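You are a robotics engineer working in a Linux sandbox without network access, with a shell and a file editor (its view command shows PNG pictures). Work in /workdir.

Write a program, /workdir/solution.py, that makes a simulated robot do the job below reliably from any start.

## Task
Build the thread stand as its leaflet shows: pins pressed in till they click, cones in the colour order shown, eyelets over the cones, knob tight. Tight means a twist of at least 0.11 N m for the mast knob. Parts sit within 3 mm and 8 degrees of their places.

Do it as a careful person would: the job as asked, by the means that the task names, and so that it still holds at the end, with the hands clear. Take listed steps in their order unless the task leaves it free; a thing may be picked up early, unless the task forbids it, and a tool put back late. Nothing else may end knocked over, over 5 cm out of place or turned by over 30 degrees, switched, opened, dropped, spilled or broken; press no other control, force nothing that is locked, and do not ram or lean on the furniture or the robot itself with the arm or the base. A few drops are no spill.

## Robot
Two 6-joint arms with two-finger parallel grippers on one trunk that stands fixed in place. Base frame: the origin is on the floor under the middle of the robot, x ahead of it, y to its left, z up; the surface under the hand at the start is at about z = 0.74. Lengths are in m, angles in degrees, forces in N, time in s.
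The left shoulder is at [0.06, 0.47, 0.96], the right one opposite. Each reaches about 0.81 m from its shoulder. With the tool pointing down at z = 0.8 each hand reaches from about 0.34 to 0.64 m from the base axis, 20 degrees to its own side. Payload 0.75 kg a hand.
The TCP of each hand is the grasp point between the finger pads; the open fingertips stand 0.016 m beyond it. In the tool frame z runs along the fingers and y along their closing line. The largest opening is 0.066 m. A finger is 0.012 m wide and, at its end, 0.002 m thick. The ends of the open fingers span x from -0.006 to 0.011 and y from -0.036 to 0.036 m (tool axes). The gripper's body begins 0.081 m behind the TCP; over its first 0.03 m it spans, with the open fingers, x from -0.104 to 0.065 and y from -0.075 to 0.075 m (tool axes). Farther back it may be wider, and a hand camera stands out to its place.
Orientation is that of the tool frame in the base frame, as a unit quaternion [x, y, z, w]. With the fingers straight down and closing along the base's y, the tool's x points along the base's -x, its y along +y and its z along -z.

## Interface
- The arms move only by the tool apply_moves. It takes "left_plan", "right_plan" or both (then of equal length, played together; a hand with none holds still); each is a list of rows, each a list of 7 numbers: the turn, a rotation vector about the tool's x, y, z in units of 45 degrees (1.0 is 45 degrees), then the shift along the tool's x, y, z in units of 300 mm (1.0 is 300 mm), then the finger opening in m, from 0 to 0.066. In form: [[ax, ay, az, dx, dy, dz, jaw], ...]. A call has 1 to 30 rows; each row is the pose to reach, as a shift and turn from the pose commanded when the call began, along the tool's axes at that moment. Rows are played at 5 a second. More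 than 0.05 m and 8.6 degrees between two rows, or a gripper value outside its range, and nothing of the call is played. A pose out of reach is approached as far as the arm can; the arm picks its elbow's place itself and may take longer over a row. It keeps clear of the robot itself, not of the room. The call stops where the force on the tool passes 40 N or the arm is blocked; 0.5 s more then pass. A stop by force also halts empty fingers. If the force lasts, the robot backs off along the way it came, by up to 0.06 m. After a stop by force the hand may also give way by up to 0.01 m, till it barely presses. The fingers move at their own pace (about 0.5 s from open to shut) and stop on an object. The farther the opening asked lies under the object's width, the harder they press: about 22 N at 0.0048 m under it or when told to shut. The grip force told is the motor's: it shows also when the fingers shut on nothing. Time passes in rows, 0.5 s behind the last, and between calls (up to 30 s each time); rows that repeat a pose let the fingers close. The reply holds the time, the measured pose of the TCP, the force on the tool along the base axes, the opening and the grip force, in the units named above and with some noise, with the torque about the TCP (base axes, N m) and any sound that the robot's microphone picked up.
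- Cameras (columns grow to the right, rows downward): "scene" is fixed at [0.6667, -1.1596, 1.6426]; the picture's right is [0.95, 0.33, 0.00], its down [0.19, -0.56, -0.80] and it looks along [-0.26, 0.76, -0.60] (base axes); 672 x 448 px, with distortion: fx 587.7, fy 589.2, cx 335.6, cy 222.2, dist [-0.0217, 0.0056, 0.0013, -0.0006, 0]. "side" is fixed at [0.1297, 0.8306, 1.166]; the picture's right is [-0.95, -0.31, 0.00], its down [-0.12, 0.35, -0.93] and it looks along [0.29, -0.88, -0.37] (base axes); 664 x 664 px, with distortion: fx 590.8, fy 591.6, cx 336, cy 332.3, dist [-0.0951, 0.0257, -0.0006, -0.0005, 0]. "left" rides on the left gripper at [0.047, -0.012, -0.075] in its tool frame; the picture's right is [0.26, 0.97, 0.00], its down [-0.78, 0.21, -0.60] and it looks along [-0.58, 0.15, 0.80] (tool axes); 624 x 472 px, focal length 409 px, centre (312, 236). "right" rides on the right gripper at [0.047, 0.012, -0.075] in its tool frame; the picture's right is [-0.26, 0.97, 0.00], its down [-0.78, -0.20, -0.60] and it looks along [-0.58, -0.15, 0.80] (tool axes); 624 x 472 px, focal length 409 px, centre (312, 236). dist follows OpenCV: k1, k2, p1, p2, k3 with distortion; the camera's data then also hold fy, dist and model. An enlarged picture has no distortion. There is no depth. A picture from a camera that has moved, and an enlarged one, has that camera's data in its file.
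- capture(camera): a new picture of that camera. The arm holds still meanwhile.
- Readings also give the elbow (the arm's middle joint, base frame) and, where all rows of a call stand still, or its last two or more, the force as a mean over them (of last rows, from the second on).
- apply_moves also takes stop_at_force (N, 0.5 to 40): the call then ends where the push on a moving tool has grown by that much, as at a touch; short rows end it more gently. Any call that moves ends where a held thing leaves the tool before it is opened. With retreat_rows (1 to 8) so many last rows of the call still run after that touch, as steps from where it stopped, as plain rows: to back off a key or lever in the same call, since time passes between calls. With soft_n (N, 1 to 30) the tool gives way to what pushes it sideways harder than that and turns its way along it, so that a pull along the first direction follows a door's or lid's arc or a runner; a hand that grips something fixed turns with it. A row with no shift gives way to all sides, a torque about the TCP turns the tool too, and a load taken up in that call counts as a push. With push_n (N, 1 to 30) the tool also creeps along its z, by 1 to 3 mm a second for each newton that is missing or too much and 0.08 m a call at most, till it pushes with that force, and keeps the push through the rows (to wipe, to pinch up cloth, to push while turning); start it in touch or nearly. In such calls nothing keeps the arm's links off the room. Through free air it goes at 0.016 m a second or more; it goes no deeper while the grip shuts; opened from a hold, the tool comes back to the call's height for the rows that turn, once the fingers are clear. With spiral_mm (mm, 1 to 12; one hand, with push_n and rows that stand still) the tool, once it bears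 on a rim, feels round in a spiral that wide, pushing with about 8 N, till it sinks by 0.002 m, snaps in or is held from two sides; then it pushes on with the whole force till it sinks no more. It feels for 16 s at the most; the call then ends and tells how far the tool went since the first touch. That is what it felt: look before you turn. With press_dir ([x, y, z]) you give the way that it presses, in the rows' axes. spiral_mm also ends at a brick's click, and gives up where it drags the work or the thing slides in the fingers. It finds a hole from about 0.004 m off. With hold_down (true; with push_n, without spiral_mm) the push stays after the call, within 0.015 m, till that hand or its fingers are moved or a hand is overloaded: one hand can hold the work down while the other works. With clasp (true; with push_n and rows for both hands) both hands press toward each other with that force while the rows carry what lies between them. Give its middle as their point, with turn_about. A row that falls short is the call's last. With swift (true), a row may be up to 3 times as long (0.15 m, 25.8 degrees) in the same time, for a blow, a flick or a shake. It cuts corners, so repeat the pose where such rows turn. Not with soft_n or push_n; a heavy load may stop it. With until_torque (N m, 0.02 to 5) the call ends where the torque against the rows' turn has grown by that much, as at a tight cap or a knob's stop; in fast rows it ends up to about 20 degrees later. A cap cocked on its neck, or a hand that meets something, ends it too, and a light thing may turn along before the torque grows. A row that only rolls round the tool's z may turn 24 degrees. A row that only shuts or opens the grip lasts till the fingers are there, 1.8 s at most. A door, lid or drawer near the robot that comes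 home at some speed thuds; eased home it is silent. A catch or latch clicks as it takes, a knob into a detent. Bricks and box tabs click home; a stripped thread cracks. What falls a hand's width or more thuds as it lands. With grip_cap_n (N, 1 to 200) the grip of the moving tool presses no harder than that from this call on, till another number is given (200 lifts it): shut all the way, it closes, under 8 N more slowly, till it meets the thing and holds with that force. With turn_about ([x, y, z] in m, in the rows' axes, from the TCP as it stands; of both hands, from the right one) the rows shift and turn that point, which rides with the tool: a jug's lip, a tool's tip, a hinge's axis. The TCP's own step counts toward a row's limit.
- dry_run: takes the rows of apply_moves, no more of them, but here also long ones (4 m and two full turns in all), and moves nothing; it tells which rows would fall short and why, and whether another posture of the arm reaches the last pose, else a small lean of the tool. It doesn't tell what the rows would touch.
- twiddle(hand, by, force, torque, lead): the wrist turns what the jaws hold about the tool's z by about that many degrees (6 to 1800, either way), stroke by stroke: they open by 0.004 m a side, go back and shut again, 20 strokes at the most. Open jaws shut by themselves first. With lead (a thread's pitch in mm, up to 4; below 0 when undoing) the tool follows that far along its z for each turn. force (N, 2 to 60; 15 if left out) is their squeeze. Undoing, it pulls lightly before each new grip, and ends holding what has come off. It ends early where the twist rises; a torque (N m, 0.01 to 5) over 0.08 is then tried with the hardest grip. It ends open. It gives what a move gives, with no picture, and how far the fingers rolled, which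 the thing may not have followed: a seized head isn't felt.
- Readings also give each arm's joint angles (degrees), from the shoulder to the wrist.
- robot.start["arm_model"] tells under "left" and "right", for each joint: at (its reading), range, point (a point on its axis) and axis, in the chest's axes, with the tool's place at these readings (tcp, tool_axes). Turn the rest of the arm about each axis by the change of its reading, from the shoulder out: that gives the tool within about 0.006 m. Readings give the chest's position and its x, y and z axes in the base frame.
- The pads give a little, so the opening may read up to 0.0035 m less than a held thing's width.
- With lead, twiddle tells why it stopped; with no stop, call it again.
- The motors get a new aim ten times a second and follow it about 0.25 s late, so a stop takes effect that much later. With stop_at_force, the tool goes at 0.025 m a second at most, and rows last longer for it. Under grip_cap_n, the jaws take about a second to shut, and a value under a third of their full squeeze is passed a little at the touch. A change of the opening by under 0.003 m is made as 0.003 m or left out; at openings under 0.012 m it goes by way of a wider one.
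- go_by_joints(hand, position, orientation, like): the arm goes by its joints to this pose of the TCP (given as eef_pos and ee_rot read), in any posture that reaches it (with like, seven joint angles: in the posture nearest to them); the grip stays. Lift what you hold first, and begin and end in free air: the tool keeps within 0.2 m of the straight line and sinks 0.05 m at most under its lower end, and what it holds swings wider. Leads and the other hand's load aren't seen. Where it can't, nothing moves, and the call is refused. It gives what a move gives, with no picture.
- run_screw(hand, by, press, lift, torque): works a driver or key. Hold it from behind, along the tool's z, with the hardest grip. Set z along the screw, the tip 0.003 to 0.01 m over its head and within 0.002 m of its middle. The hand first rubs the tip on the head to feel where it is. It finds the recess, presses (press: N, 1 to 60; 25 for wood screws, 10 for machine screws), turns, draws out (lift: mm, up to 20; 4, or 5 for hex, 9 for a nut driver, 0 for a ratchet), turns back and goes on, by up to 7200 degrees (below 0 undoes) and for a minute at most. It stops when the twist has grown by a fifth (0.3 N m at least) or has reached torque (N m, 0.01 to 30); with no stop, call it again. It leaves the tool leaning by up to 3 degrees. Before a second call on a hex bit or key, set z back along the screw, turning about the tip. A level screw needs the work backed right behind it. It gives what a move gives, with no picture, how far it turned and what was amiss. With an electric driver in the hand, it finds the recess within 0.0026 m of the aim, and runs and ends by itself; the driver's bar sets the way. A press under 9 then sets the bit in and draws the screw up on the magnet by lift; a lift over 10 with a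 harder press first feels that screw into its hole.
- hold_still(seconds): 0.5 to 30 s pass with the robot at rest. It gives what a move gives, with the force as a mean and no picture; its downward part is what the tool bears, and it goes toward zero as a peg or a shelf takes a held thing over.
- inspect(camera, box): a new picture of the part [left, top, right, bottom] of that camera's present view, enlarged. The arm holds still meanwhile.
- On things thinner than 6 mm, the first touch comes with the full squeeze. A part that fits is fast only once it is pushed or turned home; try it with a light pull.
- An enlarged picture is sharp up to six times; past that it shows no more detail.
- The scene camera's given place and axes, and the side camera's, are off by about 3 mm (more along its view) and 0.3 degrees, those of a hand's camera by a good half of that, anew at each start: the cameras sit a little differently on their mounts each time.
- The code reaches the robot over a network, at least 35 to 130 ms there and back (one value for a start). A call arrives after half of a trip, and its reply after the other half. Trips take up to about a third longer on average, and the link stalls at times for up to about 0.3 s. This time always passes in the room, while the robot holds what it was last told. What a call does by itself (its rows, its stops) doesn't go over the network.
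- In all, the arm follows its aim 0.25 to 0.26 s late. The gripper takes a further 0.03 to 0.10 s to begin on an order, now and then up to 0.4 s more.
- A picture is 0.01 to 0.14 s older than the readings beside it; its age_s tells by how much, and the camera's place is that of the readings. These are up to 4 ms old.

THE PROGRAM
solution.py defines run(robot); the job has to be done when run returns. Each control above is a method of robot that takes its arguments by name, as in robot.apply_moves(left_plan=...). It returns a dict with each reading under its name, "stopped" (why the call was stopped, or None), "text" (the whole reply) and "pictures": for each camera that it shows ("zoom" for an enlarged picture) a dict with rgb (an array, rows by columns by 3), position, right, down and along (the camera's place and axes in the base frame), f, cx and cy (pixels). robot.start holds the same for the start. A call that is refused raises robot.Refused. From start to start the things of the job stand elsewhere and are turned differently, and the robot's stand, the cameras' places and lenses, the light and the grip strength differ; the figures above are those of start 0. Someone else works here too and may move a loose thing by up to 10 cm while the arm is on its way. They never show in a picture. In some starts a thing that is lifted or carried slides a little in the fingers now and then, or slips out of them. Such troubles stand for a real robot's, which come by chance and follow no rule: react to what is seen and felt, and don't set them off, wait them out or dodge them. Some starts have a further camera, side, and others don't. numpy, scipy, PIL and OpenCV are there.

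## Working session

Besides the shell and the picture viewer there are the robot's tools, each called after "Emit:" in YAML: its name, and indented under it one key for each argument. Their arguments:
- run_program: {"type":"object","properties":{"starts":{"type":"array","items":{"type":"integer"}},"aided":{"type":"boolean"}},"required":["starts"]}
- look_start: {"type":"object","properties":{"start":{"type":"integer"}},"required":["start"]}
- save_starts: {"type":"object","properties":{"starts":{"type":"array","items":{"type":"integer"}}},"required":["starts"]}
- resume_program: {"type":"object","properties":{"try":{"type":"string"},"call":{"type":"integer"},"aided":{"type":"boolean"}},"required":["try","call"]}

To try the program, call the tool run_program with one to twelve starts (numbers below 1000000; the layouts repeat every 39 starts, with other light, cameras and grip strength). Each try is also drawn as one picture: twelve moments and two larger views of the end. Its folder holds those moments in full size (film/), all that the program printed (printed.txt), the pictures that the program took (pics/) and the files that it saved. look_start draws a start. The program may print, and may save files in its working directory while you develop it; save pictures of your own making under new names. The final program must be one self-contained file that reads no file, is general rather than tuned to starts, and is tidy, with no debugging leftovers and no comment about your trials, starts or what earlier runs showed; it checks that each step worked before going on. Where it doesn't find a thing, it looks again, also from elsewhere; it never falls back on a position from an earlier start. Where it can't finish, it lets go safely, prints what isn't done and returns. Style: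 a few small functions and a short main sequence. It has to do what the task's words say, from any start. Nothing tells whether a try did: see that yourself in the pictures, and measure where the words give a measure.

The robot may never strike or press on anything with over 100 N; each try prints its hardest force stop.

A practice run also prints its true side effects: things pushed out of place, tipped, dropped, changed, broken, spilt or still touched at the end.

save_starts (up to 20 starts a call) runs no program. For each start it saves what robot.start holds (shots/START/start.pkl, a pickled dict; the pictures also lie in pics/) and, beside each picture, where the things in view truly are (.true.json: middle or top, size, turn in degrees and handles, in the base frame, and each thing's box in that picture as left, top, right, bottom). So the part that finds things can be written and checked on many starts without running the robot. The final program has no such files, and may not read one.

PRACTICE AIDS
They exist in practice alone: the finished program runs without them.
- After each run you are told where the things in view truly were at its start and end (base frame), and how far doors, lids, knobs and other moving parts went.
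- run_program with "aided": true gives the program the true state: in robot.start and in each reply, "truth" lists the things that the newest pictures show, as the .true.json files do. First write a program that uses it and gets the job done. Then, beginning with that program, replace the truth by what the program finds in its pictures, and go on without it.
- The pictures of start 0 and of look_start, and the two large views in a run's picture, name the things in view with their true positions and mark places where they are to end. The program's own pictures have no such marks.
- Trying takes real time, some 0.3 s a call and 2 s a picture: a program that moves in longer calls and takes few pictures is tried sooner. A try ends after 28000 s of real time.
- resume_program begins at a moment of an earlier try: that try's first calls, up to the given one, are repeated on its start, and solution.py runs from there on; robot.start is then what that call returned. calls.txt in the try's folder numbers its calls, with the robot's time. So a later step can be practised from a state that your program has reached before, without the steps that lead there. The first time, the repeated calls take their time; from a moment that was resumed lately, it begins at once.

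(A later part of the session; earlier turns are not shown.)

```bash
cd /workdir; cat src/a_geometry.py src/b_shapes.py
```

```text
"""Builds the thread stand of the leaflet with two arms and their hand cameras."""
from contextlib import suppress
from copy import copy
from functools import cache
from itertools import pairwise, permutations, product
from types import SimpleNamespace

import cv2
import numpy as np
from numpy.linalg import inv, norm
from scipy.spatial.distance import cdist
from scipy.spatial.transform import Rotation

DEG, MM = np.pi / 180, 1e-3
X, Y, Z = np.eye(3)
TABLE, OPEN = .74, .066


class Trouble(Exception):
    """A step did not work out."""


# ---------------------------------------------------------------- geometry

def shift(p):
    pose = np.tile(np.eye(4), np.shape(p)[:-1] + (1, 1))
    pose[..., :3, 3] = p
    return pose


def spin(axis, angle):
    i, j = (axis + 1) % 3, (axis + 2) % 3
    pose = np.tile(np.eye(4), np.shape(angle) + (1, 1))
    pose[..., i, i] = pose[..., j, j] = np.cos(angle)
    pose[..., j, i], pose[..., i, j] = np.sin(angle), -np.sin(angle)
    return pose


def twist(v):
    pose = shift(v[:3])
    pose[:3, :3] = cv2.Rodrigues(np.array(v[3:], float))[0]
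    return pose


def untwist(pose):
    return np.concatenate([pose[..., :3, 3], Rotation.from_matrix(pose[..., :3, :3]).as_rotvec()], -1)


def carry(pose, points):
    return points @ pose[..., :3, :3].swapaxes(-1, -2) + pose[..., None, :3, 3]


def unit(v):
    return v / np.maximum(norm(v, axis=-1, keepdims=True), 1e-12)


def heading(v):
    return np.arctan2(v[..., 1], v[..., 0])


def wrap(angle):
    return (angle + np.pi) % (2 * np.pi) - np.pi


def pointing(point, azimuth, tilt):
    """Tool pose at a point, with the fingers leaning from straight down toward an azimuth."""
    return shift(point) @ spin(2, azimuth) @ spin(1, np.pi - tilt)


def slopes(function, x, step=1e-5):
    here = function(x)
    return np.stack([(function(x + step * e) - here) / step for e in np.eye(len(x))], -1)


# -------------------------------------------------------------- kinematics

SHOULDERS = {'left': np.array([.06, .47, .96]), 'right': np.array([.06, -.47, .96])}
UPPER, FORE, HAND = np.array([.05955, 0, .3]), .3, .19974
LINKS = [(2, 0 * Z), (1, 0 * Z), (1, UPPER), (2, FORE * Z), (1, 0 * Z), (2, 0 * Z)]
CRANK = np.arctan2(UPPER[0], UPPER[2])
LOWEST, HIGHEST = np.array([[-150, -98, 33, -165, 10, -165], [150, 69.5, 172, 165, 121, 165]]) * DEG
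MASSES = [(1, .79, .75 * UPPER), (2, .32, .106 * Z), (3, .41, -.049 * Z), (4, .115, .047 * Z),
          (5, .74, np.array([-.019, 0, .105]))]


def chain(root, q):
    """Poses of the six joints and of the tool, from the pose of the shoulder."""
    poses = [root]
    for k, (axis, offset) in enumerate(LINKS):
        poses.append(poses[-1] @ shift(offset) @ spin(axis, q[..., k]))
    return poses[1:] + [poses[-1] @ shift(HAND * Z)]


def levers(poses, point):
    """How fast a point that rides with the tool moves with each joint."""
    return np.stack([np.cross(pose[..., :3, axis], point - pose[..., :3, 3])
                     for pose, (axis, _) in zip(poses, LINKS)], -1)


def weight_torques(q):
    poses, torques = chain(np.eye(4), q), np.zeros(np.shape(q))
    for link, mass, at in MASSES:
        centre = poses[link][..., :3, :3] @ at + poses[link][..., :3, 3]
        for k in range(1, link + 1):
            axis, lever = poses[k][..., :3, LINKS[k][0]], centre - poses[k][..., :3, 3]
            torques[..., k] += 9.81 * mass * (axis[..., 1] * lever[..., 0] - axis[..., 0] * lever[..., 1])
    return torques


def solve(root, tool):
    """Joint angles for tool poses; the elbow comes out straight where they are out of reach."""
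    tool = inv(root) @ tool
    wrist = tool[..., :3, 3] - HAND * tool[..., :3, 2]
    waist, upper = heading(wrist), norm(UPPER)
    bend = np.arccos(np.clip(((wrist ** 2).sum(-1) - upper ** 2 - FORE ** 2) / (2 * upper * FORE), -1, 1))
    lean = (np.arctan2(norm(wrist[..., :2], axis=-1), wrist[..., 2])
            - np.arctan2(FORE * np.sin(bend), upper + FORE * np.cos(bend)))
    rest = spin(1, -lean - bend) @ spin(2, -waist) @ tool
    return np.stack([waist, lean - CRANK, bend + CRANK, heading(rest[..., :, 2]),
                     np.arccos(np.clip(rest[..., 2, 2], -1, 1)), np.arctan2(rest[..., 2, 1], -rest[..., 2, 0])], -1)


def reachable(q):
    return ((q > LOWEST) & (q < HIGHEST)).all(-1)


# ------------------------------------------------------------------ belief

class Belief:
    """One Kalman filter over the arms' reading errors and the poses of all things."""

    def __init__(self):
        self.x, self.cov = np.zeros(0), np.zeros((0, 0))

    def add(self, sigmas):
        slots = len(self.x) + np.arange(len(sigmas))
        self.x, self.cov = np.pad(self.x, (0, len(slots))), np.pad(self.cov, (0, len(slots)))
        self.fade(slots, sigmas)
        return slots

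    def fade(self, slots, sigmas, keep=0.):
        """Forgets these values, or all but a share of them."""
        self.x[slots] *= keep
        self.cov[slots] *= keep
        self.cov[:, slots] *= keep
        self.cov[slots, slots] += (1 - keep ** 2) * np.square(sigmas)

    def predict(self, pose_of, slots):
        """A pose that depends on these values, its slopes and its covariance."""
        def varied(values):
            x = self.x.copy()
            x[slots] = values
            return untwist(inv(pose) @ pose_of(x))
        pose, jacobian = pose_of(self.x), np.zeros((6, len(self.x)))
        jacobian[:, slots] = slopes(varied, self.x[slots])
        return pose, jacobian, jacobian @ self.cov @ jacobian.T + np.diag(np.repeat([.1 * MM, .02 * DEG], 3) ** 2)

    def correct(self, jacobian, before, change, after):
        gain = self.cov @ jacobian.T @ inv(before)
        self.x += gain @ change
        self.cov -= gain @ (before - after) @ gain.T
        self.cov = (self.cov + self.cov.T) / 2


# ------------------------------------------------------------------ shapes
# An edge point is a row of five vectors: its place, its direction, the normals of the two faces that
# meet there, and the way in which the colour changes on leaving the thing (zero where any way will do).

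ANY, DARK = np.zeros(3), np.ones(3) / 3
COOL = np.array([1, -.5, -.5])


def edge_rows(*columns):
    return np.stack(np.broadcast_arrays(*columns), -2).reshape(-1, 5, 3)


def around(count, offset=0.):
    angle = (np.arange(count) + offset) * 2 * np.pi / count
    return np.stack([np.cos(angle), np.sin(angle), 0 * angle], -1)


def stroke(a, b, spacing, most=36):
    count = int(np.clip(norm(b - a, axis=-1).max() / spacing, 2, most))
    return a + np.multiply.outer((np.arange(count) + .5) / count, b - a)


def lathe(profile, tint, at=(0, 0, 0), foot=True):
    """Edges and bulk of a round body, from its (radius, height) pairs in mm, bottom up."""
    (r, z), at = np.array(profile).T * MM, np.array(at) * MM
    faces = np.r_[[[0, -1]], unit(np.c_[np.diff(z), -np.diff(r)]), [[0, 1]]]
    edges = []
    for k in range(not foot, len(r)):
        out = around(int(np.clip(r[k] / (.4 * MM), 14, 56)))
        below, above = (out * a + Z * b for a, b in faces[k:k + 2])
        edges.append(edge_rows(at + out * r[k] + Z * z[k], np.cross(Z, out), below, above, tint))
    for k in range(len(r) - 1):
        a, b = (at + around(60) * r[i] + Z * z[i] for i in (k, k + 1))
        sides = (around(60, half) * faces[k + 1, 0] + Z * faces[k + 1, 1] for half in (-.5, .5))
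        edges.append(edge_rows(stroke(a, b, 2.5 * MM), unit(b - a), *sides, tint))
    bulk = [[*(at + Z * (z[k] + z[k + 1]) / 2), 0, 0, (z[k + 1] - z[k]) / 2, max(r[k:k + 2])] for k in range(len(r) - 1)]
    return np.concatenate(edges), bulk, []


def block(low, high, tint, foot=True):
    """Edges and bulk of a box between two corners in mm."""
    middle, half = (np.add(high, low) * MM / 2, np.subtract(high, low) * MM / 2)
    edges = []
    for k, a, b in product(range(3), (-1, 1), (-1, 1)):
        along, first, second = np.roll(np.eye(3), -k, 0) * [[1], [a], [b]]
        if foot or (first + second)[2] >= 0:
            centre = middle + (first + second) * half
            edges.append(edge_rows(stroke(centre - along * half, centre + along * half, 1.5 * MM, 140), along, first, second, tint))
    return np.concatenate(edges), [[*middle, *half, 0]], []


def hole(at, size, square=False, tint=DARK):
    """The rim of a hole in a top face; its half width and place are in mm."""
    out = around(4 if square else 16)
    along = np.cross(Z, out)
    rim = stroke(out - along, out + along, .3) if square else out
    probes = (at + np.r_[around(6) * (size + 3.5), [0 * Z]]) * MM if tint is DARK else []
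    return edge_rows((at + rim * size) * MM, along, Z + out * 1e-3, 0 * Z, tint), [], probes


class Shape:
    """A part's edges, its bulk as rounded boxes, its dark holes and its colour against the table's."""

    def __init__(self, *pieces, paint=(0, 0, 0)):
        self.edges, self.bulk, self.holes = (np.array([row for piece in pieces for row in piece[k]]) for k in range(3))
        self.span, self.paint = norm(self.edges[:, 0], axis=1).max(), np.array(paint)
        self.middle = (self.edges[:, 0].min(0) + self.edges[:, 0].max(0)) / 2 / MM
        self.girth, self.round = norm(self.edges[:, 0, :2], axis=1).max(), all(row[6] for row in self.bulk)

    def resting(self, tilt):
        """Its pose on a level when it has tipped over by so many degrees."""
        points = carry(spin(1, tilt * DEG), self.edges[:, 0])
        return shift(-np.r_[points[:, :2].mean(0), points[:, 2].min()] * bool(tilt)) @ spin(1, tilt * DEG)

    def outline(self, eye):
        """Places, directions, outward directions and tints of the edge points that face an eye."""
        place, along, first, second, tint = self.edges.transpose(1, 0, 2)
        facing = [((eye - place) * face).sum(1) > 0 for face in (first, second)]
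        crease = facing[0] & facing[1] & ((first * second).sum(1) < .5)
        keep = (facing[0] != facing[1]) | crease
        outward = np.where(second.any(1)[:, None], first + second, first * [1, 1, 0])
        return place[keep], along[keep], unit(outward[keep]), (tint * ~crease[:, None])[keep]

    def distance(self, points):
        gap = np.abs(points[..., None, :] - self.bulk[:, :3]) - self.bulk[:, 3:6]
        side = norm(np.maximum(gap[..., :2], 0), axis=-1) + np.minimum(gap[..., :2].max(-1), 0) - self.bulk[:, 6]
        return (np.hypot(np.maximum(side, 0), np.maximum(gap[..., 2], 0))
                + np.minimum(np.maximum(side, gap[..., 2]), 0)).min(-1)

    def hides(self, eye, points):
        """Whether the bulk lies between an eye and each point."""
        half = self.bulk[:, 3:6] + .9 * self.bulk[:, 6:] * (X + Y) - .5 * MM
        rays = (eye - points)[:, None] + 1e-9
        middle, reach = (self.bulk[:, :3] - points[:, None]) / rays, np.abs(half / rays)
        return (np.maximum((middle - reach).max(-1), .01) < np.minimum((middle + reach).min(-1), 1)).any(-1)


def cone(paint):
    return Shape(lathe([(24.8, 4), (27.8, 16), (21.5, 96), (13, 104)], ANY, foot=False),
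                 lathe([(11.5, 104), (11.3, 110)], ANY, foot=False), hole((0, 0, 110), 8.8), paint=paint)


ROW = (129, 43, -43, -129)
HOLES = [np.array([0, y, 22]) for y in ROW]
SOCKET, PEG = np.array([60, 0, 22]), np.array([60, -129, 22])
BASE = Shape(block((-42, -170, 0), (78, 170, 22), COOL, foot=False), hole(SOCKET, 6.1, square=True),
             *(hole(at, 4.1) for at in HOLES), lathe([(2.5, 0), (2.5, 18)], ANY, PEG, foot=False), paint=(.04, -.12, -.06))
RACK = Shape(block((-35, -122, 0), (35, 122, 33.5), -COOL, foot=False), paint=(-.2, .27, .27))
PIN = Shape(lathe([(2.5, 0), (4, 1.5), (4, 101.5), (2.5, 103)], ANY))
PAD = Shape(lathe([(28.8, 0), (28.85, 7.2), (28, 8)], DARK), hole((0, 0, 8), 5.5, tint=ANY), paint=(-.95, -.03, -.12))
HOLDER = Shape(lathe([(20.85, 0), (21.35, 5.5), (17.7, 33), (15.1, 36.9)], COOL), hole((0, 0, 36.9), 4.5), paint=(-.24, -.69, -.27))
BOBBIN = Shape(lathe([(10.5, 0), (10.5, 9)], ANY), hole((0, 0, 9), 3.1), paint=(-.18, -.02, -.08))
MAST = Shape(block((-5.8, -5.8, 0), (5.8, 5.8, 199), ANY), block((-4, -4, 199), (4, 4, 211), ANY, foot=False),
             lathe([(3, 211), (3, 222.8), (1.8, 224)], ANY, foot=False))
CONES = {'pink': cone((.08, .38, -.2)), 'red': cone((-.56, 1.23, -.16)), 'purple': cone((-.32, .33, -.69)),
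         'cream': cone((.22, .02, .05))}
BAR = Shape(block((-9, -140, 0), (9, 140, 12), -DARK, foot=False), hole((0, 0, 12), 4.3, square=True),
            *(block((-53, y - 4, 0), (-9, y + 4, 4.4), -DARK, foot=False) for y in ROW),
            *(lathe([(6.7, 0), (6.7, 4.8)], -COOL, (-60, y, 0)) for y in ROW), paint=(.26, -.02, -.065))
KNOB = Shape(lathe([(12.1, 3.2), (12.1, 13.6)], DARK), hole((0, 0, 13.8), 3.2, tint=ANY), paint=(-.85, -.04, -.1))
LEAFLET = Shape((block((0, -210, 0), (.1, 210, 297), ANY)[0], block((0, -210, 0), (90, 210, 297), ANY)[1], []))
TABLETOP = Shape(block((0, 0, -1), (1, 1, 1), ANY))
PLATFORM = Shape(block((-400, -900, 0), (158, 900, 842), ANY))
UNSEEN = Shape(block((450, -700, 0), (850, 700, 250), ANY), block((200, -700, 0), (850, 700, 120), ANY))
SURROUNDINGS = Shape(block((370, -900, 0), (600, 900, 255), ANY), block((-250, 580, 0), (400, 900, 130), ANY),
                     block((80, 580, 0), (400, 900, 280), ANY))

# A finger's corners from the tip to the root, and its carriage; y counts from half the opening.
FINGER = np.array([[-1.3, .6, 16], [8.6, .6, 16], [8.6, 2.1, 16], [-1.3, 2.1, 16],
                   [-21.4, 5.7, -41.4], [19.3, 5.7, -41.4], [19.3, 30.2, -41.4], [-21.4, 30.2, -41.4]]) * MM
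FINGERTIP, FINGER_PAD = np.array([[5.5, 0, 15], [3, 0, 5]]) * MM
CARRIAGE = np.array(list(product((-24, 22), (4, 50), (-48, -70)))) * MM


def open_fingers():
    """The edges of the open fingers as their own camera sees them."""
    pieces = []
    for side, (first, second, share) in product((-1, 1), [(0, 1, 1), (0, 4, .6), (2, 6, .4)]):
        corners = (FINGER + Y * OPEN / 2) * [1, side, 1]
        a, b = corners[first], corners[first] + share * (corners[second] - corners[first])
        eye = unit([.047, 0, -.075] - a)
        out = np.cross(eye, unit(b - a))
        out *= np.sign(out @ (a - corners.mean(0)))
        pieces.append((edge_rows(stroke(a, b, MM), unit(b - a), .1 * out + eye, .1 * out - eye, DARK), [], []))
    return Shape(*pieces)
```

```bash
cd /workdir; cat src/c_vision.py
```

```text
# ------------------------------------------------------------------ vision

TONES = np.array([[1, 3, 0], [1, -3, 3], [1, 0, -3]], np.float32) / 3
SIZE_ERROR = .2 * MM


def camera_pose(picture):
    pose = shift(picture['position'])
    pose[:3, :3] = Rotation.from_matrix(np.transpose([picture[k] for k in ('right', 'down', 'along')])).as_matrix()
    return pose


class Thing:
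    """A part whose pose is estimated: in the room, on another thing or in a hand."""

    def __init__(self, cell, name, shape):
        self.cell, self.belief, self.name, self.shape = cell, cell.belief, name, shape
        self.slots, self.origin, self.parent = cell.belief.add(np.zeros(6)), shift(-Z), None
        self.seat, self.placed = None, False
        cell.things.append(self)

    def suppose(self, pose, sigmas, parent=None):
        """Starts afresh from a pose that may be off by so many mm and degrees along its parent's axes."""
        self.origin, self.parent = (inv(parent.pose()) @ pose if parent else pose), parent
        self.belief.fade(self.slots, np.repeat([MM, DEG], 3) * sigmas)

    def loosen(self, sigmas):
        """Allows for a move by so many mm and degrees since the thing was last seen."""
        self.belief.cov[self.slots, self.slots] += (np.repeat([MM, DEG], 3) * sigmas) ** 2

    @property
    def known(self):
        return self.origin[2, 3] > -1

    @property
    def squash(self):
        """The share of its width that a felt pad keeps between the fingers."""
        return min((self.parent.gap + .4 * MM) / .0574, 1) if self.shape is PAD and isinstance(self.parent, Arm) else 1

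    def ancestry(self):
        """The places in the belief on which the pose depends."""
        return np.r_[self.slots, self.parent.ancestry()] if self.parent else self.slots

    def local(self, x=None):
        pivot = FINGERTIP if isinstance(self.parent, Arm) else self.origin[:3, 3]
        return shift(pivot) @ twist((self.belief.x if x is None else x)[self.slots]) @ shift(-pivot) @ self.origin

    def pose(self, x=None):
        return self.parent.pose(x) @ self.local(x) if self.parent else self.local(x)

    def point(self, at=(0, 0, 0)):
        return carry(self.pose(), np.array([at]) * MM)[0]

    def distance(self, points):
        return self.shape.distance(carry(inv(self.pose()), np.atleast_2d(points)))


class View:
    """A picture of a hand camera."""

    def __init__(self, arm, picture):
        self.arm, self.rgb = arm, picture['rgb']
        self.image = cv2.GaussianBlur(self.rgb.astype(np.float32), (0, 0), .8)
        self.f, self.centre = picture['f'], np.array([picture['cx'], picture['cy']]) - .5
        self.size = np.array(self.rgb.shape[1::-1])
        self.q, self.gap = solve(arm.read_root, camera_pose(picture) @ inv(arm.read_mount)), arm.gap
        self.other_hand = body(arm.other, arm.other.joints(), arm.other.gap, loaded=False)
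        self.mask_fingers()

    def mask_fingers(self):
        self.clear = np.ones(self.rgb.shape[:2], np.uint8)
        for side, part in product((-1, 1), (FINGER, CARRIAGE)):
            corners = self.pixels(carry(inv(self.arm.mount()), (part + Y * self.gap / 2) * [1, side, 1]))
            cv2.fillConvexPoly(self.clear, cv2.convexHull(np.clip(corners, -2e4, 2e4).astype(np.int32)), 0)
        self.clear = cv2.erode(self.clear, np.ones((3, 3), np.uint8), iterations=int(self.f / 100))

    def camera(self, x=None):
        return self.arm.pose(x, self.q) @ self.arm.mount(x)

    def pixels(self, points):
        return points[..., :2] / np.maximum(points[..., 2:], 2 * MM) * self.f + self.centre

    def enlarged(self, point, half):
        """A new picture of the part that reaches so far round a point."""
        at = carry(inv(self.camera()), point[None])[0]
        size = self.size * np.clip(2 * half * self.f / abs(at[2]) / self.size[1], 1 / 6, .99)
        corner = np.clip(self.pixels(at) - size / 2, 0, self.size - size - .01)
        return self.arm.snap([*corner, *(corner + size)])

    def sample(self, image, uv):
        flat = uv.astype(np.float32).reshape(-1, max(uv.shape[-2], 1), 2)
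        values = cv2.remap(image, flat, None, cv2.INTER_LINEAR) if flat.size else np.zeros(0)
        return values.reshape(uv.shape[:-1] + image.shape[2:])

    def tones(self, uv):
        """Lightness and two hues at these pixels, against those of the table."""
        return np.log(self.sample(self.image, uv) + 6) @ TONES - self.arm.table_tone

    def on_level(self, z):
        """A grid of the picture's clear pixels, and where their rays meet a level."""
        camera, uv = self.camera(), np.argwhere(self.clear[::4, ::4])[:, ::-1] * 4
        rays = (uv - self.centre) / self.f @ camera[:3, :2].T + camera[:3, 2]
        return uv, camera[:3, 3] + rays * (z - camera[2, 3]) / np.minimum(rays[:, 2:], -.01)

    def shows(self, points, but=()):
        """Which points, in the camera's frame, are in the picture with nothing known before them."""
        uv, camera = self.pixels(points), self.camera()
        seen = (self.sample(self.clear, uv) > 0) & ((uv > 3) & (uv < self.size - 4)).all(1)
        seen[seen] = in_sight(self.arm.cell, camera[:3, 3], carry(camera, points[seen]), self.other_hand, but)
        return seen

    def count(self, thing):
        return len(self.edges(thing, inv(self.camera()) @ thing.pose())[0])

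    def edges(self, thing, pose):
        """A thing's edge points in view: in its own frame, in pixels, their normals and their tints."""
        place, along, outward, tint = thing.shape.outline(inv(pose)[:3, 3])
        place = place * [1, thing.squash, 1]
        uv, ahead, outside = (self.pixels(carry(pose, place + 1e-4 * step)) for step in (0, along, outward))
        normal = unit(ahead - uv) @ [[0, 1], [-1, 0]]
        normal *= np.sign(((outside - uv) * normal).sum(1))[:, None]
        seen = np.flatnonzero(((uv > 0) & (uv < self.size)).all(1))
        seen = seen[::len(seen) // 300 + 1]
        seen = seen[self.shows(carry(pose, place[seen]), [thing])]
        return place[seen], uv[seen], normal[seen], tint[seen]


def in_sight(cell, eye, points, balls, but=()):
    """Which points an eye sees past some balls and the known things."""
    rays, centres = unit(points - eye), balls[0] - eye
    along = np.clip(rays @ centres.T, 0, norm(points - eye, axis=1)[:, None])
    seen = ((centres ** 2).sum(1) - 2 * along * (rays @ centres.T) + along ** 2 > (1.15 * balls[1]) ** 2).all(1)
    for thing in cell.parts:
        if thing not in but and thing.known and seen.any():
            back = inv(thing.pose())
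            seen[seen] = ~thing.shape.hides(carry(back, eye[None])[0], carry(back, points[seen]))
    return seen


def contrast(change, tint):
    return np.where(tint.any(-1), (change * tint).sum(-1), norm(change, axis=-1) / 3 ** .5)


def rough_fit(view, thing, pose, root):
    """Tries poses over the likely range; returns the best, in standard deviations, and the step in pixels."""
    place, uv, normal, tint = (a[::len(a) // 150 + 1] for a in view.edges(thing, pose))
    moves = slopes(lambda w: view.pixels(carry(pose @ twist(root @ w), place)), np.zeros(6))
    _, spans, ways = np.linalg.svd((moves * normal[..., None]).sum(1), full_matrices=False)
    spans = 3.5 * spans[:4] / np.sqrt(len(uv) / 2)
    step = next(s for s in 1.5 * 1.15 ** np.arange(60) if np.prod(2 * np.round(spans / s) + 1) < 12000)
    trials = np.array(list(product(*(np.arange(-round(s / step), round(s / step) + 1) * step * 3.5 / s for s in spans))))
    trials = trials[norm(trials, axis=1) < 4] @ ways[:4]
    image = cv2.GaussianBlur(view.image, (0, 0), .45 * step)
    at = uv + (moves @ trials.T).transpose(2, 0, 1)
    strength = contrast(view.sample(image, at + .8 * step * normal) - view.sample(image, at - .8 * step * normal), tint)
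    score = (np.tanh(strength / 12) * view.sample(view.clear, at)).mean(1) - .004 * (trials ** 2).sum(1)
    return trials[score.argmax()], step


def nearest_edges(view, uv, normal, tint, reach):
    """For each point, how far along its normal the picture's edge lies, and how sure that is."""
    steps = np.arange(-reach - 1, reach + 2)[:, None]
    profile = sum(view.sample(view.image, (uv + k * normal @ [[0, 1], [-1, 0]])[:, None] + steps * normal[:, None])
                  for k in (-1, 0, 1)) / 3
    strength = contrast((profile[:, 2:] - profile[:, :-2]) / 2, tint[:, None])
    best = np.clip((strength * np.exp(-.7 * (steps[1:-1, 0] / reach) ** 2)).argmax(1), 1, 2 * reach - 1)
    a, b, c = (strength[np.arange(len(uv)), best + k] for k in (-1, 0, 1))
    offset = best - reach + np.clip((a - c) / 2 / np.minimum(a - 2 * b + c, -1e-6), -1, 1)
    return offset, np.clip((b - 1) / 3, 0, 1) * (b >= np.maximum(a, c))


def align(view, thing, pose, spread):
    """Fits a thing to a picture: the change of its pose, its new covariance and the share of edges met."""
    root = np.linalg.cholesky(spread)
    if len(view.edges(thing, pose)[0]) < 12:
        return None, None, 0
    w, step = rough_fit(view, thing, pose, root)
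    slack = np.hypot(.5, .12 * MM * view.f / norm(pose[:3, 3]))
    for reach in np.ceil(np.geomspace(max(2.5 * step, 4 * slack), 4 * slack, 5)).astype(int):
        place, uv, normal, tint = view.edges(thing, pose @ twist(root @ w))
        if len(uv) < 12:
            return None, None, 0
        miss, sure = nearest_edges(view, uv, normal, tint, reach)
        rates = slopes(lambda v: (view.pixels(carry(pose @ twist(root @ v), place)) * normal).sum(1), w)
        for scale in (1, .5, .3):
            weight = sure / (1 + (miss / (scale * reach)) ** 2) ** 2 / slack ** 2 * min(1, 60 / len(uv))
            certainty = rates.T @ (rates * weight[:, None]) + np.eye(6)
            change = np.linalg.solve(certainty, rates.T @ (weight * miss) - w)
            w, miss = w + change, miss - rates @ change
    met = sure * (np.abs(miss) < 3 * slack)
    TRACE(view, uv + normal * (rates @ change)[:, None], met, w)  # dev
    return root @ w, root @ inv(certainty) @ root.T, met.mean() * (norm(w) < 6)


def measure(view, thing, least=.45):
    """Corrects the belief by how a thing shows in a picture; gives the share of its edges met, if enough."""
    slots = np.union1d(view.arm.ancestry(), thing.ancestry())
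    pose, jacobian, spread = thing.belief.predict(lambda x: inv(view.camera(x)) @ thing.pose(x), slots)
    zoom = np.r_[inv(pose)[:3, 3], 0 * Z] * SIZE_ERROR / max(thing.shape.girth, .012)
    spread += np.outer(zoom, zoom)
    change, after, share = align(view, thing, pose, spread)
    NOTE(thing, share, change, after, least)  # dev
    if share >= least:
        thing.belief.correct(jacobian, spread, change, after)
    return share * (share >= least)


def calibrate(arm, views):
    """Finds how a camera sits on its hand, from where it shows the open fingers, and how it shows the table."""
    view, fingers = copy(views[0]), SimpleNamespace(shape=open_fingers(), squash=1)
    view.image, view.shows = np.max([v.image for v in views], 0), lambda points, _: points[:, 2] > 0
    view.clear = np.ones_like(view.clear)
    pose, jacobian, spread = arm.belief.predict(lambda x: inv(arm.mount(x)), arm.mount_slots)
    change, after, share = align(view, fingers, pose, spread)
    fingers.name = 'fingers'; NOTE(fingers, share, change, after, .6)  # dev
    if share > .6:
        arm.belief.correct(jacobian, spread, change, after + np.diag(np.repeat([.4 * MM, .1 * DEG], 3) ** 2))
    tones = []
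    for view in views:
        view.mask_fingers()
        uv, spots = view.on_level(TABLE)
        tones.append(view.tones(uv)[(np.abs(spots[:, :2] - [.44, 0]) < [.15, .55]).all(1)])
    arm.table_tone = np.median(np.concatenate(tones), 0)


def probes(shape, rest, level, random):
    """Points inside a resting thing, on the level around it and in its holes."""
    cloud = random.uniform(shape.edges[:, 0].min(0), shape.edges[:, 0].max(0), (3000, 3))
    inside = carry(rest, cloud[shape.distance(cloud) < -2 * MM])
    cloud = random.uniform(-1, 1, (60000, 3)) * (shape.span + .02) * (X + Y)
    gap = np.min([shape.distance(carry(inv(rest), cloud + Z * z)) for z in (4 * MM, 20 * MM)], 0)
    holes = carry(rest, shape.holes) if len(shape.holes) == 7 and rest[2, 2] > .9 else np.zeros((0, 3))
    return np.r_[inside[:24], cloud[np.argsort(np.abs(gap - 5 * MM - .1 * shape.span))[:21]], holes] + level * Z


def likeness(view, shape, ground, points, spots):
    """How well a picture bears out that a thing rests at each spot (x, y, turn), and how much of it it would show."""
    back, marks = inv(view.camera()), np.zeros((2, len(spots)))
    places = spots * (X + Y) + TABLE * Z
    near = view.sample(view.clear, view.pixels(carry(back, places[:, None] + shape.span * around(5)))).any(1)
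    near |= view.sample(view.clear, view.pixels(carry(back, places + points[-1, 2] * Z))) > 0
    if near.any():
        poses = (back @ shift(places[near]) @ spin(2, spots[near, 2])).astype(np.float32)
        uv = view.pixels(carry(poses, points.astype(np.float32)))
        seen, found = view.sample(view.clear, uv), view.tones(uv)
        lights = np.sort(np.where(seen[:, 24:45], found[:, 24:45, 0], 9), 1)
        found[..., 0] -= lights[np.arange(len(uv)), seen[:, 24:45].sum(1) // 2, None]
        body = np.exp(-(((found[:, :24] - shape.paint) / ([.35, .08, .08] + .25 * np.abs(shape.paint))) ** 2).sum(-1))
        ring = np.exp(-(((found[:, 24:45] - ground.paint * (Y + Z)) / [.35, .07, .07]) ** 2).sum(-1))
        hole = np.clip(1.5 * (np.sort(found[:, 45:-1, 0])[:, 1] - found[:, -1, 0]), .15, 1) if len(points) > 45 else 1
        shown = seen[:, :24].mean(1) * np.sqrt(seen[:, 24:45].mean(1)) * seen[:, 45:].all(1)
        marks[:, near] = (body * seen[:, :24]).mean(1) * np.sqrt((ring * seen[:, 24:45]).mean(1)) * hole * (shown > 0), shown
    return marks


def sightings(cell, views, shape, middle, reach, tilt=0, ground=TABLETOP):
    """Poses, likeliest first, at which a thing of this shape may rest on some ground within reach of a point."""
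    def score(spots):
        borne_out, shown = sum(likeness(view, shape, ground, points, spots) for view in views)
        return borne_out / (shown + .5)

    rest, level = shape.resting(tilt), 2 * ground.bulk[0, 2]
    points, pool = probes(shape, rest, level, cell.random), np.zeros((1, 3))
    for view in views:
        spots = view.on_level(TABLE + points[-1, 2])[1]
        spots[:, 2] = cell.random.uniform(-np.pi, np.pi, len(spots))
        spots = np.r_[spots[(np.abs(spots[:, :2] - middle[:2]) < reach).all(1)], pool[:1]]
        pool = np.r_[pool, spots[np.argsort(-likeness(view, shape, ground, points, spots)[0])[:200]]]
    spots = apart(pool, score(pool), .1 * shape.span + 2 * MM)[:80]
    for size in np.geomspace(.15 * shape.span, MM, 8):
        steps = cell.random.normal(0, size, (12, len(spots), 3)) * [1, 1, 1 / shape.span]
        trials = spots + steps * (np.arange(12) > 0)[:, None, None]
        scores = score(trials.reshape(-1, 3)).reshape(12, -1)
        spots = trials[scores.argmax(0), np.arange(len(spots))]
    spots = apart(spots, scores.max(0), .02)
    SIGHT(np.c_[score(spots), spots] if len(spots) else [])  # dev
    return [shift([x, y, TABLE + level]) @ spin(2, turn) @ rest for x, y, turn in spots]


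def apart(spots, scores, distance):
    """The spots that score, best first, without those near a better one."""
    spots = spots[np.argsort(-scores)[:(scores > .03).sum()]]
    return spots[~np.tril(cdist(spots[:, :2], spots[:, :2]) < distance, -1).any(1)]
```

```bash
cd /workdir; cat src/d_arm.py src/e_plan.py src/f_cell.py
```

```text
# -------------------------------------------------------------------- arms

STIFFNESS = np.array([43, 380, 380, 76, 100, 10.4])
FRICTION = np.array([.26, .2, .48, .14, .13, .35]) * DEG
DRIFT = np.full(6, .04 * DEG)


def fill(low, high, radius):
    """Balls (x, y, z, radius) that fill a box given in mm."""
    rows = [np.linspace(a + radius, b - radius, int(np.ceil((b - a - 2 * radius) / (1.5 * radius))) + 1)
            for a, b in zip(low, high)]
    return np.array([[*p, radius] for p in product(*rows)]) * MM


FINGER_BALLS = np.r_[np.array([[3.7 - .08 * d + x * (3 + .15 * d), 1.3 + .29 * d, 16 - d, 1.6 + .2 * d] for x in (-1, 0, 1)
                               for d in (1.5, 5, 10, 16, 24, 34, 46, 58)]) * MM, fill((-26, 2, -74), (24, 48, -48), 13)]
HAND_BALLS = np.r_[fill((-30, -77, -96), (30, 77, -68), 14), fill((-38, -36, -235), (34, 36, -90), 36),
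                   fill((-116, -27, -131), (-36, 27, -85), 16), fill((40, -24, -92), (66, 24, -68), 11)]


class Arm:
    """One arm. Its joint angles are the true ones as far as they are known, unless called readings."""

    def __init__(self, cell, side):
        robot, belief = cell.robot, cell.belief
        self.cell, self.robot, self.belief, self.side = cell, robot, belief, side
        self.shoulder, self.read_root = SHOULDERS[side], shift(SHOULDERS[side])
        self.signs = np.array([1, 1, 1, 1, 1, 1] if side == 'right' else [-1, 1, 1, -1, 1, -1])
        self.offset_slots, self.drift_slots = belief.add(np.full(6, 1.5 * DEG)), belief.add(DRIFT)
        self.flex_slots = belief.add(np.array([0, .05, .15, .2, .3, .2]) * DEG)
        self.mount_slots = belief.add(np.repeat([2 * MM, .2 * DEG], 3))
        self.root_slots = belief.add([0, 3 * MM, 4 * MM, .25 * DEG, .25 * DEG, 0])
        self.jaw, self.clicked, self.table_tone = OPEN, False, np.zeros(3)
        self.take(robot.start)
        self.read_mount = inv(self.read_pose) @ camera_pose(robot.start['pictures'][side])
        self.aim, self.doubt = self.reading - self.sag(self.reading), np.full(6, 30.)

    def take(self, reply):
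        self.reply, self.gap = reply, reply[self.side + '_finger_gap']
        self.read_pose = shift(reply[self.side + '_eef_pos'])
        self.read_pose[:3, :3] = Rotation.from_quat(reply[self.side + '_ee_rot']).as_matrix()
        q = np.delete(reply[self.side + '_joint angles'], 2) * DEG * self.signs
        poses = chain(self.read_root, q)
        self.reading = q + np.linalg.pinv(levers(poses, poses[-1][:3, 3])) @ (self.read_pose - poses[-1])[:3, 3]
        self.clicked |= 'snap' in str(reply.get('heard'))
        self.force = np.array(reply.get(self.side + '_mean force', reply[self.side + '_contact_force']))  # dev

    @property
    def held(self):
        return next((thing for thing in self.cell.parts if thing.parent is self), None)

    def ancestry(self):
        return np.arange(self.offset_slots[0], self.root_slots[-1] + 1)

    def error(self, q, x=None):
        x = self.belief.x if x is None else x
        return x[self.offset_slots] + x[self.drift_slots] + x[self.flex_slots] * weight_torques(q)

    def joints(self, x=None, reading=None):
        reading = self.reading if reading is None else reading
        return reading + self.error(reading, x)

    def root(self, x=None):
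        return self.read_root @ twist((self.belief.x if x is None else x)[self.root_slots])

    def mount(self, x=None):
        return self.read_mount @ twist((self.belief.x if x is None else x)[self.mount_slots])

    def pose(self, x=None, reading=None):
        return chain(self.root(x), self.joints(x, reading))[-1]

    def sag(self, q):
        return weight_torques(q) / STIFFNESS

    def friction(self, q):
        return FRICTION + np.abs(self.sag(q)) * [0, .43, 0, 0, 0, 0]

    def send(self, aims, **options):
        """Plays the motors' aims as rows; tells whether nothing stopped them."""
        for first in range(0, len(aims), 30):
            part = aims[first:first + 30]
            steps = untwist(inv(chain(self.read_root, self.aim)[-1]) @ chain(self.read_root, part)[-1])
            rows = np.c_[steps[:, 3:] / (45 * DEG), steps[:, :3] / .3, np.full(len(part), self.jaw)]
            before, self.aim = self.reading, part[-1].copy()
            self.take(self.robot.apply_moves(**{self.side + '_plan': rows.tolist()}, **options))
            self.belief.fade(self.drift_slots, DRIFT, np.exp(-norm(self.reading - before) / .4))
            self.doubt += .15 + 8 * norm(self.reading - before)
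            if self.reply['stopped']:
                self.aim, self.doubt = self.reading.copy(), np.full(6, 30.)
                SHOW(self, 'STOPPED')  # dev
                if (thing := self.held) and 'left the tool' in self.reply['stopped']:
                    thing.suppose(thing.pose(), 0)
                    raise Trouble(f'the {thing.name} slipped out')
                return False
        return True

    def follow(self, *legs, push=0 * Z, free=True, **options):
        """Moves along legs of (joint angles, pace), making up for sag and friction, pushing with a force."""
        aims, start = [self.aim], self.reading
        for path, pace in legs:
            wanted = np.vstack([start, path - self.error(path - self.error(path))])
            wanted = in_rows(wanted, pace)
            ways = np.tanh(np.diff(wanted, axis=0) / (.015 * DEG))
            aims += [*(wanted[1:] - self.sag(wanted[1:]) + ways * self.friction(wanted[1:]))]
            aims, start = aims + aims[-1:] * (pace > .1), wanted[-1]
        poses = chain(self.read_root, start)
        aims = np.array(aims) + np.outer(np.arange(len(aims)) > 0, push @ levers(poses, poses[-1][:3, 3]) / STIFFNESS)
        arrived = self.send(in_rows(aims, 1.15, thin=False)[1:], **options)
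        LAG(self, wanted, ways, arrived and free)  # dev
        if arrived and free:
            self.learn(ways[-1], pace < .1)
        return arrived

    def learn(self, ways, slow):
        """Corrects where the motors are thought to aim by where the joints came to rest."""
        lag, friction = self.reading - self.sag(self.reading) - self.aim, self.friction(self.reading)
        dragged = (np.abs(ways) > .9) & slow
        surprise = np.where(dragged, lag + ways * friction, lag - np.clip(lag, -1.3 * friction, 1.3 * friction))
        gain = self.doubt / (self.doubt + 1)
        self.aim, self.doubt = self.aim + gain * surprise, np.where(dragged, gain, self.doubt)

    def line(self, goal, start=None):
        """Joint angles along the straight way to a tool pose."""
        start = self.pose() if start is None else start
        step = untwist(inv(start) @ goal)
        count = int(max(norm(step[:3]) / .01, norm(step[3:]) / (3 * DEG))) + 1
        return solve(self.root(), np.array([start @ twist(step * (k + 1) / count) for k in range(count)]))

    def slide(self, goal, pace=.6, **options):
        return self.follow((self.line(goal), pace), **options)

    def settle(self, goal, within, at=0 * Z, tries=4, legs=()):
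        """Eases down to a pose, all joints on the move, until a point of the tool is near enough to its place."""
        q, above = solve(self.root(), np.array([goal, shift(5 * MM * Z) @ goal]))
        run_up = above - np.where(q - above > -.02 * DEG, .35, -.35) * DEG
        for _ in range(tries):
            self.follow(*legs, (run_up, .6), (np.linspace(run_up, q, 2)[1:], .075))
            miss, legs = carry(goal - self.pose(), at[None])[0], ()
            SHOW(self, 'settle', goal)  # dev
            if norm(miss[:2]) < within[0] and abs(miss[2]) < within[1]:
                return
        if norm(miss) > .012:
            raise Trouble(f'the {self.side} hand does not get to its place')

    def grip(self, opening, **options):
        self.jaw = float(np.clip(opening, 0, OPEN))
        self.send(np.array([self.aim]), **options)

    def snap(self, box=None):
        if box is None:
            return View(self, self.robot.capture(camera=self.side)['pictures'][self.side])
        return View(self, self.robot.inspect(camera=self.side, box=[float(v) for v in box])['pictures']['zoom'])


def in_rows(path, pace, thin=True):
    """Spreads a path of joint angles into steps that one row may take."""
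    tools = chain(np.eye(4), path)[-1]
    steps = untwist(inv(tools[:-1]) @ tools[1:])
    sizes = np.maximum.reduce([norm(steps[:, :3], axis=1) / .04, norm(steps[:, 3:], axis=1) / (7 * DEG),
                               np.abs(np.diff(path, axis=0)).max(1) / (7 * DEG)]) / pace + 1e-9
    marks = np.r_[0, np.cumsum(sizes if thin else np.ceil(sizes))]
    at = np.linspace(0, marks[-1], int(np.ceil(marks[-1])) + 1)
    return np.stack([np.interp(at, marks, column) for column in path.T], -1)


# ---------------------------------------------------------------- planning

FOREARM_BALLS = np.array([[0, 0, z, .04] for z in np.arange(0, .31, .05)])
ROOM, SELF_GUARD = .025, .018


def balls_of(thing):
    """Balls that fill a held thing, in the tool's frame."""
    balls = np.concatenate([fill((c - h) / MM, (c + h) / MM, np.clip(h.min() / MM, 4, 14)) for c, h in
                            ((row[:3], np.maximum(row[3:6] + row[6] * (X + Y), 4 * MM)) for row in thing.shape.bulk)])
    balls = balls[thing.shape.distance(balls[:, :3]) < -.25 * balls[:, 3]]
    return np.c_[carry(thing.local(), balls[:, :3]), balls[:, 3]]


def body(arm, q, opening, loaded=True):
    """Centres and radii of balls that fill the forearm and hand, with what it holds."""
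    fingers = [(FINGER_BALLS + [0, opening / 2, 0, 0]) * [1, side, 1, 1] for side in (-1, 1)]
    hand = np.concatenate([HAND_BALLS, *fingers] + ([balls_of(arm.held)] if arm.held and loaded else []))
    poses = chain(arm.root(), q)
    return (np.concatenate([carry(poses[-1], hand[:, :3]), carry(poses[2], FOREARM_BALLS[:, :3])], -2),
            np.r_[hand[:, 3], FOREARM_BALLS[:, 3]])


def gaps(arm, q, opening, skip=(), loaded=True):
    """How far each ball of the arm stays from all that is known, up to a limit, and the balls' radii."""
    centres, sizes = body(arm, q, opening, loaded)
    radii = np.broadcast_to(sizes, centres.shape[:-1])
    as_read = body(arm, q - arm.error(q), opening, loaded)[0]
    gap = np.minimum(np.minimum(centres[..., 2] - TABLE, PLATFORM.distance(as_read) - SELF_GUARD) - radii, 2 * ROOM)
    for thing in arm.cell.things:
        if thing.parent is not arm and thing not in skip:
            pose = thing.pose()
            near = ((centres - pose[:3, 3]) ** 2).sum(-1) < (thing.shape.span + radii + 2 * ROOM) ** 2
            gap[near] = np.minimum(gap[near], thing.shape.distance(carry(inv(pose), centres[near])) - radii[near])
    others, widths = body(arm.other, arm.other.joints(), arm.other.gap, loaded=False)
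    near = (np.abs(centres - (others.max(0) + others.min(0)) / 2) < np.ptp(others, axis=0) / 2 + .12).all(-1)
    gap[near] = np.minimum(gap[near], (cdist(centres[near], others) - widths).min(1) - radii[near])
    return gap, sizes


def clearance(arm, q):
    return gaps(arm, q, max(arm.gap, arm.jaw))[0].min(-1)


def travel(a, b):
    return norm((a - b) * [.55, .55, .4, .2, .25, .15], axis=-1)


def route(arm, goal, room=ROOM, count=200):
    """Legs of a way to a goal on which nothing is touched, through two random postures at most."""
    @cache
    def free(a, b):
        q = np.linspace(nodes[a], nodes[b], int(costs[a, b] / .012))
        needed = np.minimum((end_room - 3 * MM + 200 * room ** 2 * travel(q[:, None], ends)).min(1), room)
        return (clearance(arm, q) > needed).all()

    ends, random = np.array([arm.joints(), goal]), arm.cell.random
    end_room, blend = clearance(arm, ends), np.clip(random.uniform(-.5, 1.5, (count, 1)), 0, 1)
    if end_room[1] < -3 * MM or not reachable(goal):
        raise Trouble(f'the {arm.side} arm cannot get there')
    offsets = random.uniform((-.2, -.1, 0), (.03, .2, .3), (count, 3)) * random.uniform(.15, 1, (count, 1))
    tools = shift(offsets * np.sign(arm.shoulder)) @ chain(arm.root(), ends[0] + blend * (goal - ends[0]))[-1]
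    spots = solve(arm.root(), tools)
    spots = spots[reachable(spots)]
    nodes = np.r_[ends, spots[clearance(arm, spots) > room]]
    costs = travel(nodes[:, None], nodes) + .05 * (1 - np.eye(len(nodes)))
    for a, b in zip(*np.unravel_index(np.argsort(costs[:, :1] + costs + costs[1], None), costs.shape)):
        if all(start == end or free(start, end) for start, end in [(0, a), (b, 1), (a, b)]):
            path = nodes[list(dict.fromkeys([0, a, b, 1]))]
            return [(np.linspace(start, end, 12)[1:], 1.) for start, end in zip(path, path[1:])]
        if free.cache_info().misses > 2 * count:
            break
    if room > .01:
        return route(arm, goal, .6 * room)
    raise Trouble(f'no free way for the {arm.side} arm')


def go(arm, tool):
    if not arm.follow(*route(arm, solve(arm.root(), tool))):
        raise Trouble(f'the {arm.side} arm was stopped on its way')


# -------------------------------------------------------------------- cell

class Cell:
    """The two arms and all that is known of the things before them."""

    def __init__(self, robot):
        self.robot, self.belief, self.things, self.random = robot, Belief(), [], np.random.default_rng(0)
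        self.arms = left, right = Arm(self, 'left'), Arm(self, 'right')
        left.other, right.other = right, left
        self.base, self.rack = Thing(self, 'base', BASE), Thing(self, 'rack', RACK)
        self.leaflet, self.mast = Thing(self, 'leaflet', LEAFLET), Thing(self, 'mast', MAST)
        self.pins, self.pads, self.holders = ([Thing(self, name, shape) for _ in HOLES] for name, shape in
                                              [('pin', PIN), ('felt pad', PAD), ('cone holder', HOLDER)])
        self.cones = [Thing(self, f'{colour} cone', shape) for colour, shape in CONES.items()]
        self.bobbin, self.bar = Thing(self, 'bobbin', BOBBIN), Thing(self, 'guide bar', BAR)
        self.knob = Thing(self, 'knob', KNOB)
        self.parts, self.rest = list(self.things), Thing(self, 'the rest', UNSEEN)
        self.loose = self.parts[3:]
        self.rest.suppose(shift(TABLE * Z), 0)

    def room(self, points, but):
        """How far these points lie from all other things that are known."""
        return np.min([thing.distance(points) for thing in self.parts if thing is not but], 0)

    def vacant(self, points, but):
        """The room that there is on the table under these points."""
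        return self.room(points * (X + Y) + (TABLE + 5 * MM) * Z, but)


def adopt(thing, views, poses, sigmas, least=.5, parent=None):
    """Takes for a thing the pose that the pictures bear out best; tells whether any is good enough."""
    belief, outcomes = thing.belief, [(.15, thing.origin, thing.parent, thing.belief.x, thing.belief.cov)]
    twins = [other for other in thing.cell.parts if other.shape is thing.shape and other is not thing]
    for pose in poses:
        belief.x, belief.cov = outcomes[0][3].copy(), outcomes[0][4].copy()
        thing.suppose(pose, sigmas, parent)
        counts = np.array([view.count(thing) for view in views])
        order = np.argsort(-counts * thing.cell.random.uniform(.6, 1, len(views)))[:(counts > .4 * counts.max()).sum()]
        shares = np.array([measure(views[k], thing, least) for k in order])
        if all(twin.distance(thing.point(thing.shape.middle)) > 0 for twin in twins):
            outcomes.append(((np.maximum(shares, .25) - least).sum(), thing.origin, parent, belief.x, belief.cov))
    best = max(outcomes, key=lambda outcome: outcome[0])
    ADOPT(thing, outcomes)  # dev
    _, thing.origin, thing.parent, belief.x, belief.cov = best
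    return best is not outcomes[0]


def seek(things, views, middle, reach):
    """Finds like things that stand on the table within reach of a point."""
    cell, shape = things[0].cell, things[0].shape
    poses, slack = sightings(cell, views, shape, middle, reach), 4 + 70 * shape.span * (not shape.round)
    for thing in things:
        poses = [pose for pose in poses if cell.vacant(pose[None, :3, 3], thing) > 5 * MM]
        tried = poses[:4] + [pose @ spin(2, np.pi) for pose in poses[:2] if not shape.round]
        adopt(thing, views, tried, (slack, slack, .2, .05, .05, 5 * (not shape.round)))


def seek_block(thing, views, near, reach):
    """Finds the base or the rack within reach of a pose, facing the same way as that."""
    flip = shift(2 * thing.shape.bulk[0, 0] * X) @ spin(2, np.pi)
    poses = sightings(thing.cell, views, thing.shape, near[:3, 3], reach)[:5]
    poses = [pose if pose[:3, 0] @ near[:3, 0] > 0 else pose @ flip for pose in poses]
    return adopt(thing, views, poses, (25, 25, .2, .02, .02, 4), .6)


# ------------------------------------------------------------------ survey

OUTLOOKS = [(.44, 60, -15, -50), (.5, 30, 5, 50), (.37, 60, -15, 25), (.3, 50, -15, 25), (.44, 30, -5, -50),
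            (.22, 40, -15, -25), (.44, -20, -15, 50), (.3, -10, -5, 25), (.22, 0, -15, 0)]


def outlook(arm, reach, azimuth, tilt, turn):
    inward = -np.sign(arm.shoulder[1]) * DEG
    return pointing((shift(arm.shoulder) @ spin(2, azimuth * inward) @ [reach, 0, .11, 1])[:3],
                    (azimuth + turn) * inward, tilt * DEG)


def park(arm):
    tool = outlook(arm, *OUTLOOKS[-1])
    if norm(tool - arm.pose()) > .1:
        go(arm, tool)


def park_both(first):
    with suppress(Trouble):
        park(first)
    park(first.other)
    park(first)


def look_round(arm, variety):
    """Pictures from high over an arm's half of the table."""
    views = []
    for spot in OUTLOOKS:
        with suppress(Trouble):
            go(arm, outlook(arm, *(spot + variety * arm.cell.random.uniform(-1, 1, 4) * [.03, 8, 5, 25])))
            views.append(arm.snap())
    return views


def find_leaflet(cell, views):
    poses = [cell.base.pose() @ shift([x, y, .005]) @ spin(1, 30 * DEG) for x in (.12, .16) for y in (-.09, -.03, .03, .09)]
    return adopt(cell.leaflet, views, poses, (15, 20, 1, .1, .3, 4))


def find_rods(cell, views):
    """Finds the mast at one end of the rack, and so the pins beside it."""
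    ends = [cell.rack.pose() @ spin(2, turn) for turn in (0, np.pi)]
    if not adopt(cell.mast, views, [end @ shift([0, -.1, .004]) for end in ends], (1, 1, .3, .5, .5, 1.5), .35, cell.rack):
        return False
    end = min(ends, key=lambda end: (inv(end) @ cell.mast.pose())[1, 3])
    for k, pin in enumerate(cell.pins):
        pin.suppose(end @ shift([0, .1 - .05 * k, .004]), (.7, .7, .3, .7, .7, 0), cell.rack)
    return True


def recognise(cell, views, reach):
    """Looks in the pictures for all that is not yet known; gives the names of what is still missing."""
    if not (cell.base.known or seek_block(cell.base, views, shift(.47 * X), (.2, .25))):
        return ['base']
    if not cell.leaflet.known:
        find_leaflet(cell, views)
    for kind in [cell.holders, [cell.bar], [cell.rack], *([cone] for cone in cell.cones), cell.pads, [cell.knob], [cell.bobbin]]:
        if unknown := [thing for thing in kind if not thing.known]:
            seek(unknown, views, cell.base.point((30, 0, 0)), reach)
    if cell.rack.known and not cell.mast.known:
        find_rods(cell, views)
    return [thing.name for thing in cell.things if not thing.known]


def survey(cell):
    park(cell.arms[1])
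    views = []
    for variety in (0, 1, 1):
        for arm in cell.arms:
            views += look_round(arm, variety)
            if not variety:
                calibrate(arm, [view for view in views if view.arm is arm])
        if not (missing := recognise(cell, views, (.3, .6)) and recognise(cell, views, (.36, .78))):
            cell.rest.shape = SURROUNDINGS
            cell.rest.suppose(cell.base.pose(), 0)
            return views
        print('missing', missing)  # dev
    raise Trouble('not found: ' + ', '.join(missing))
```

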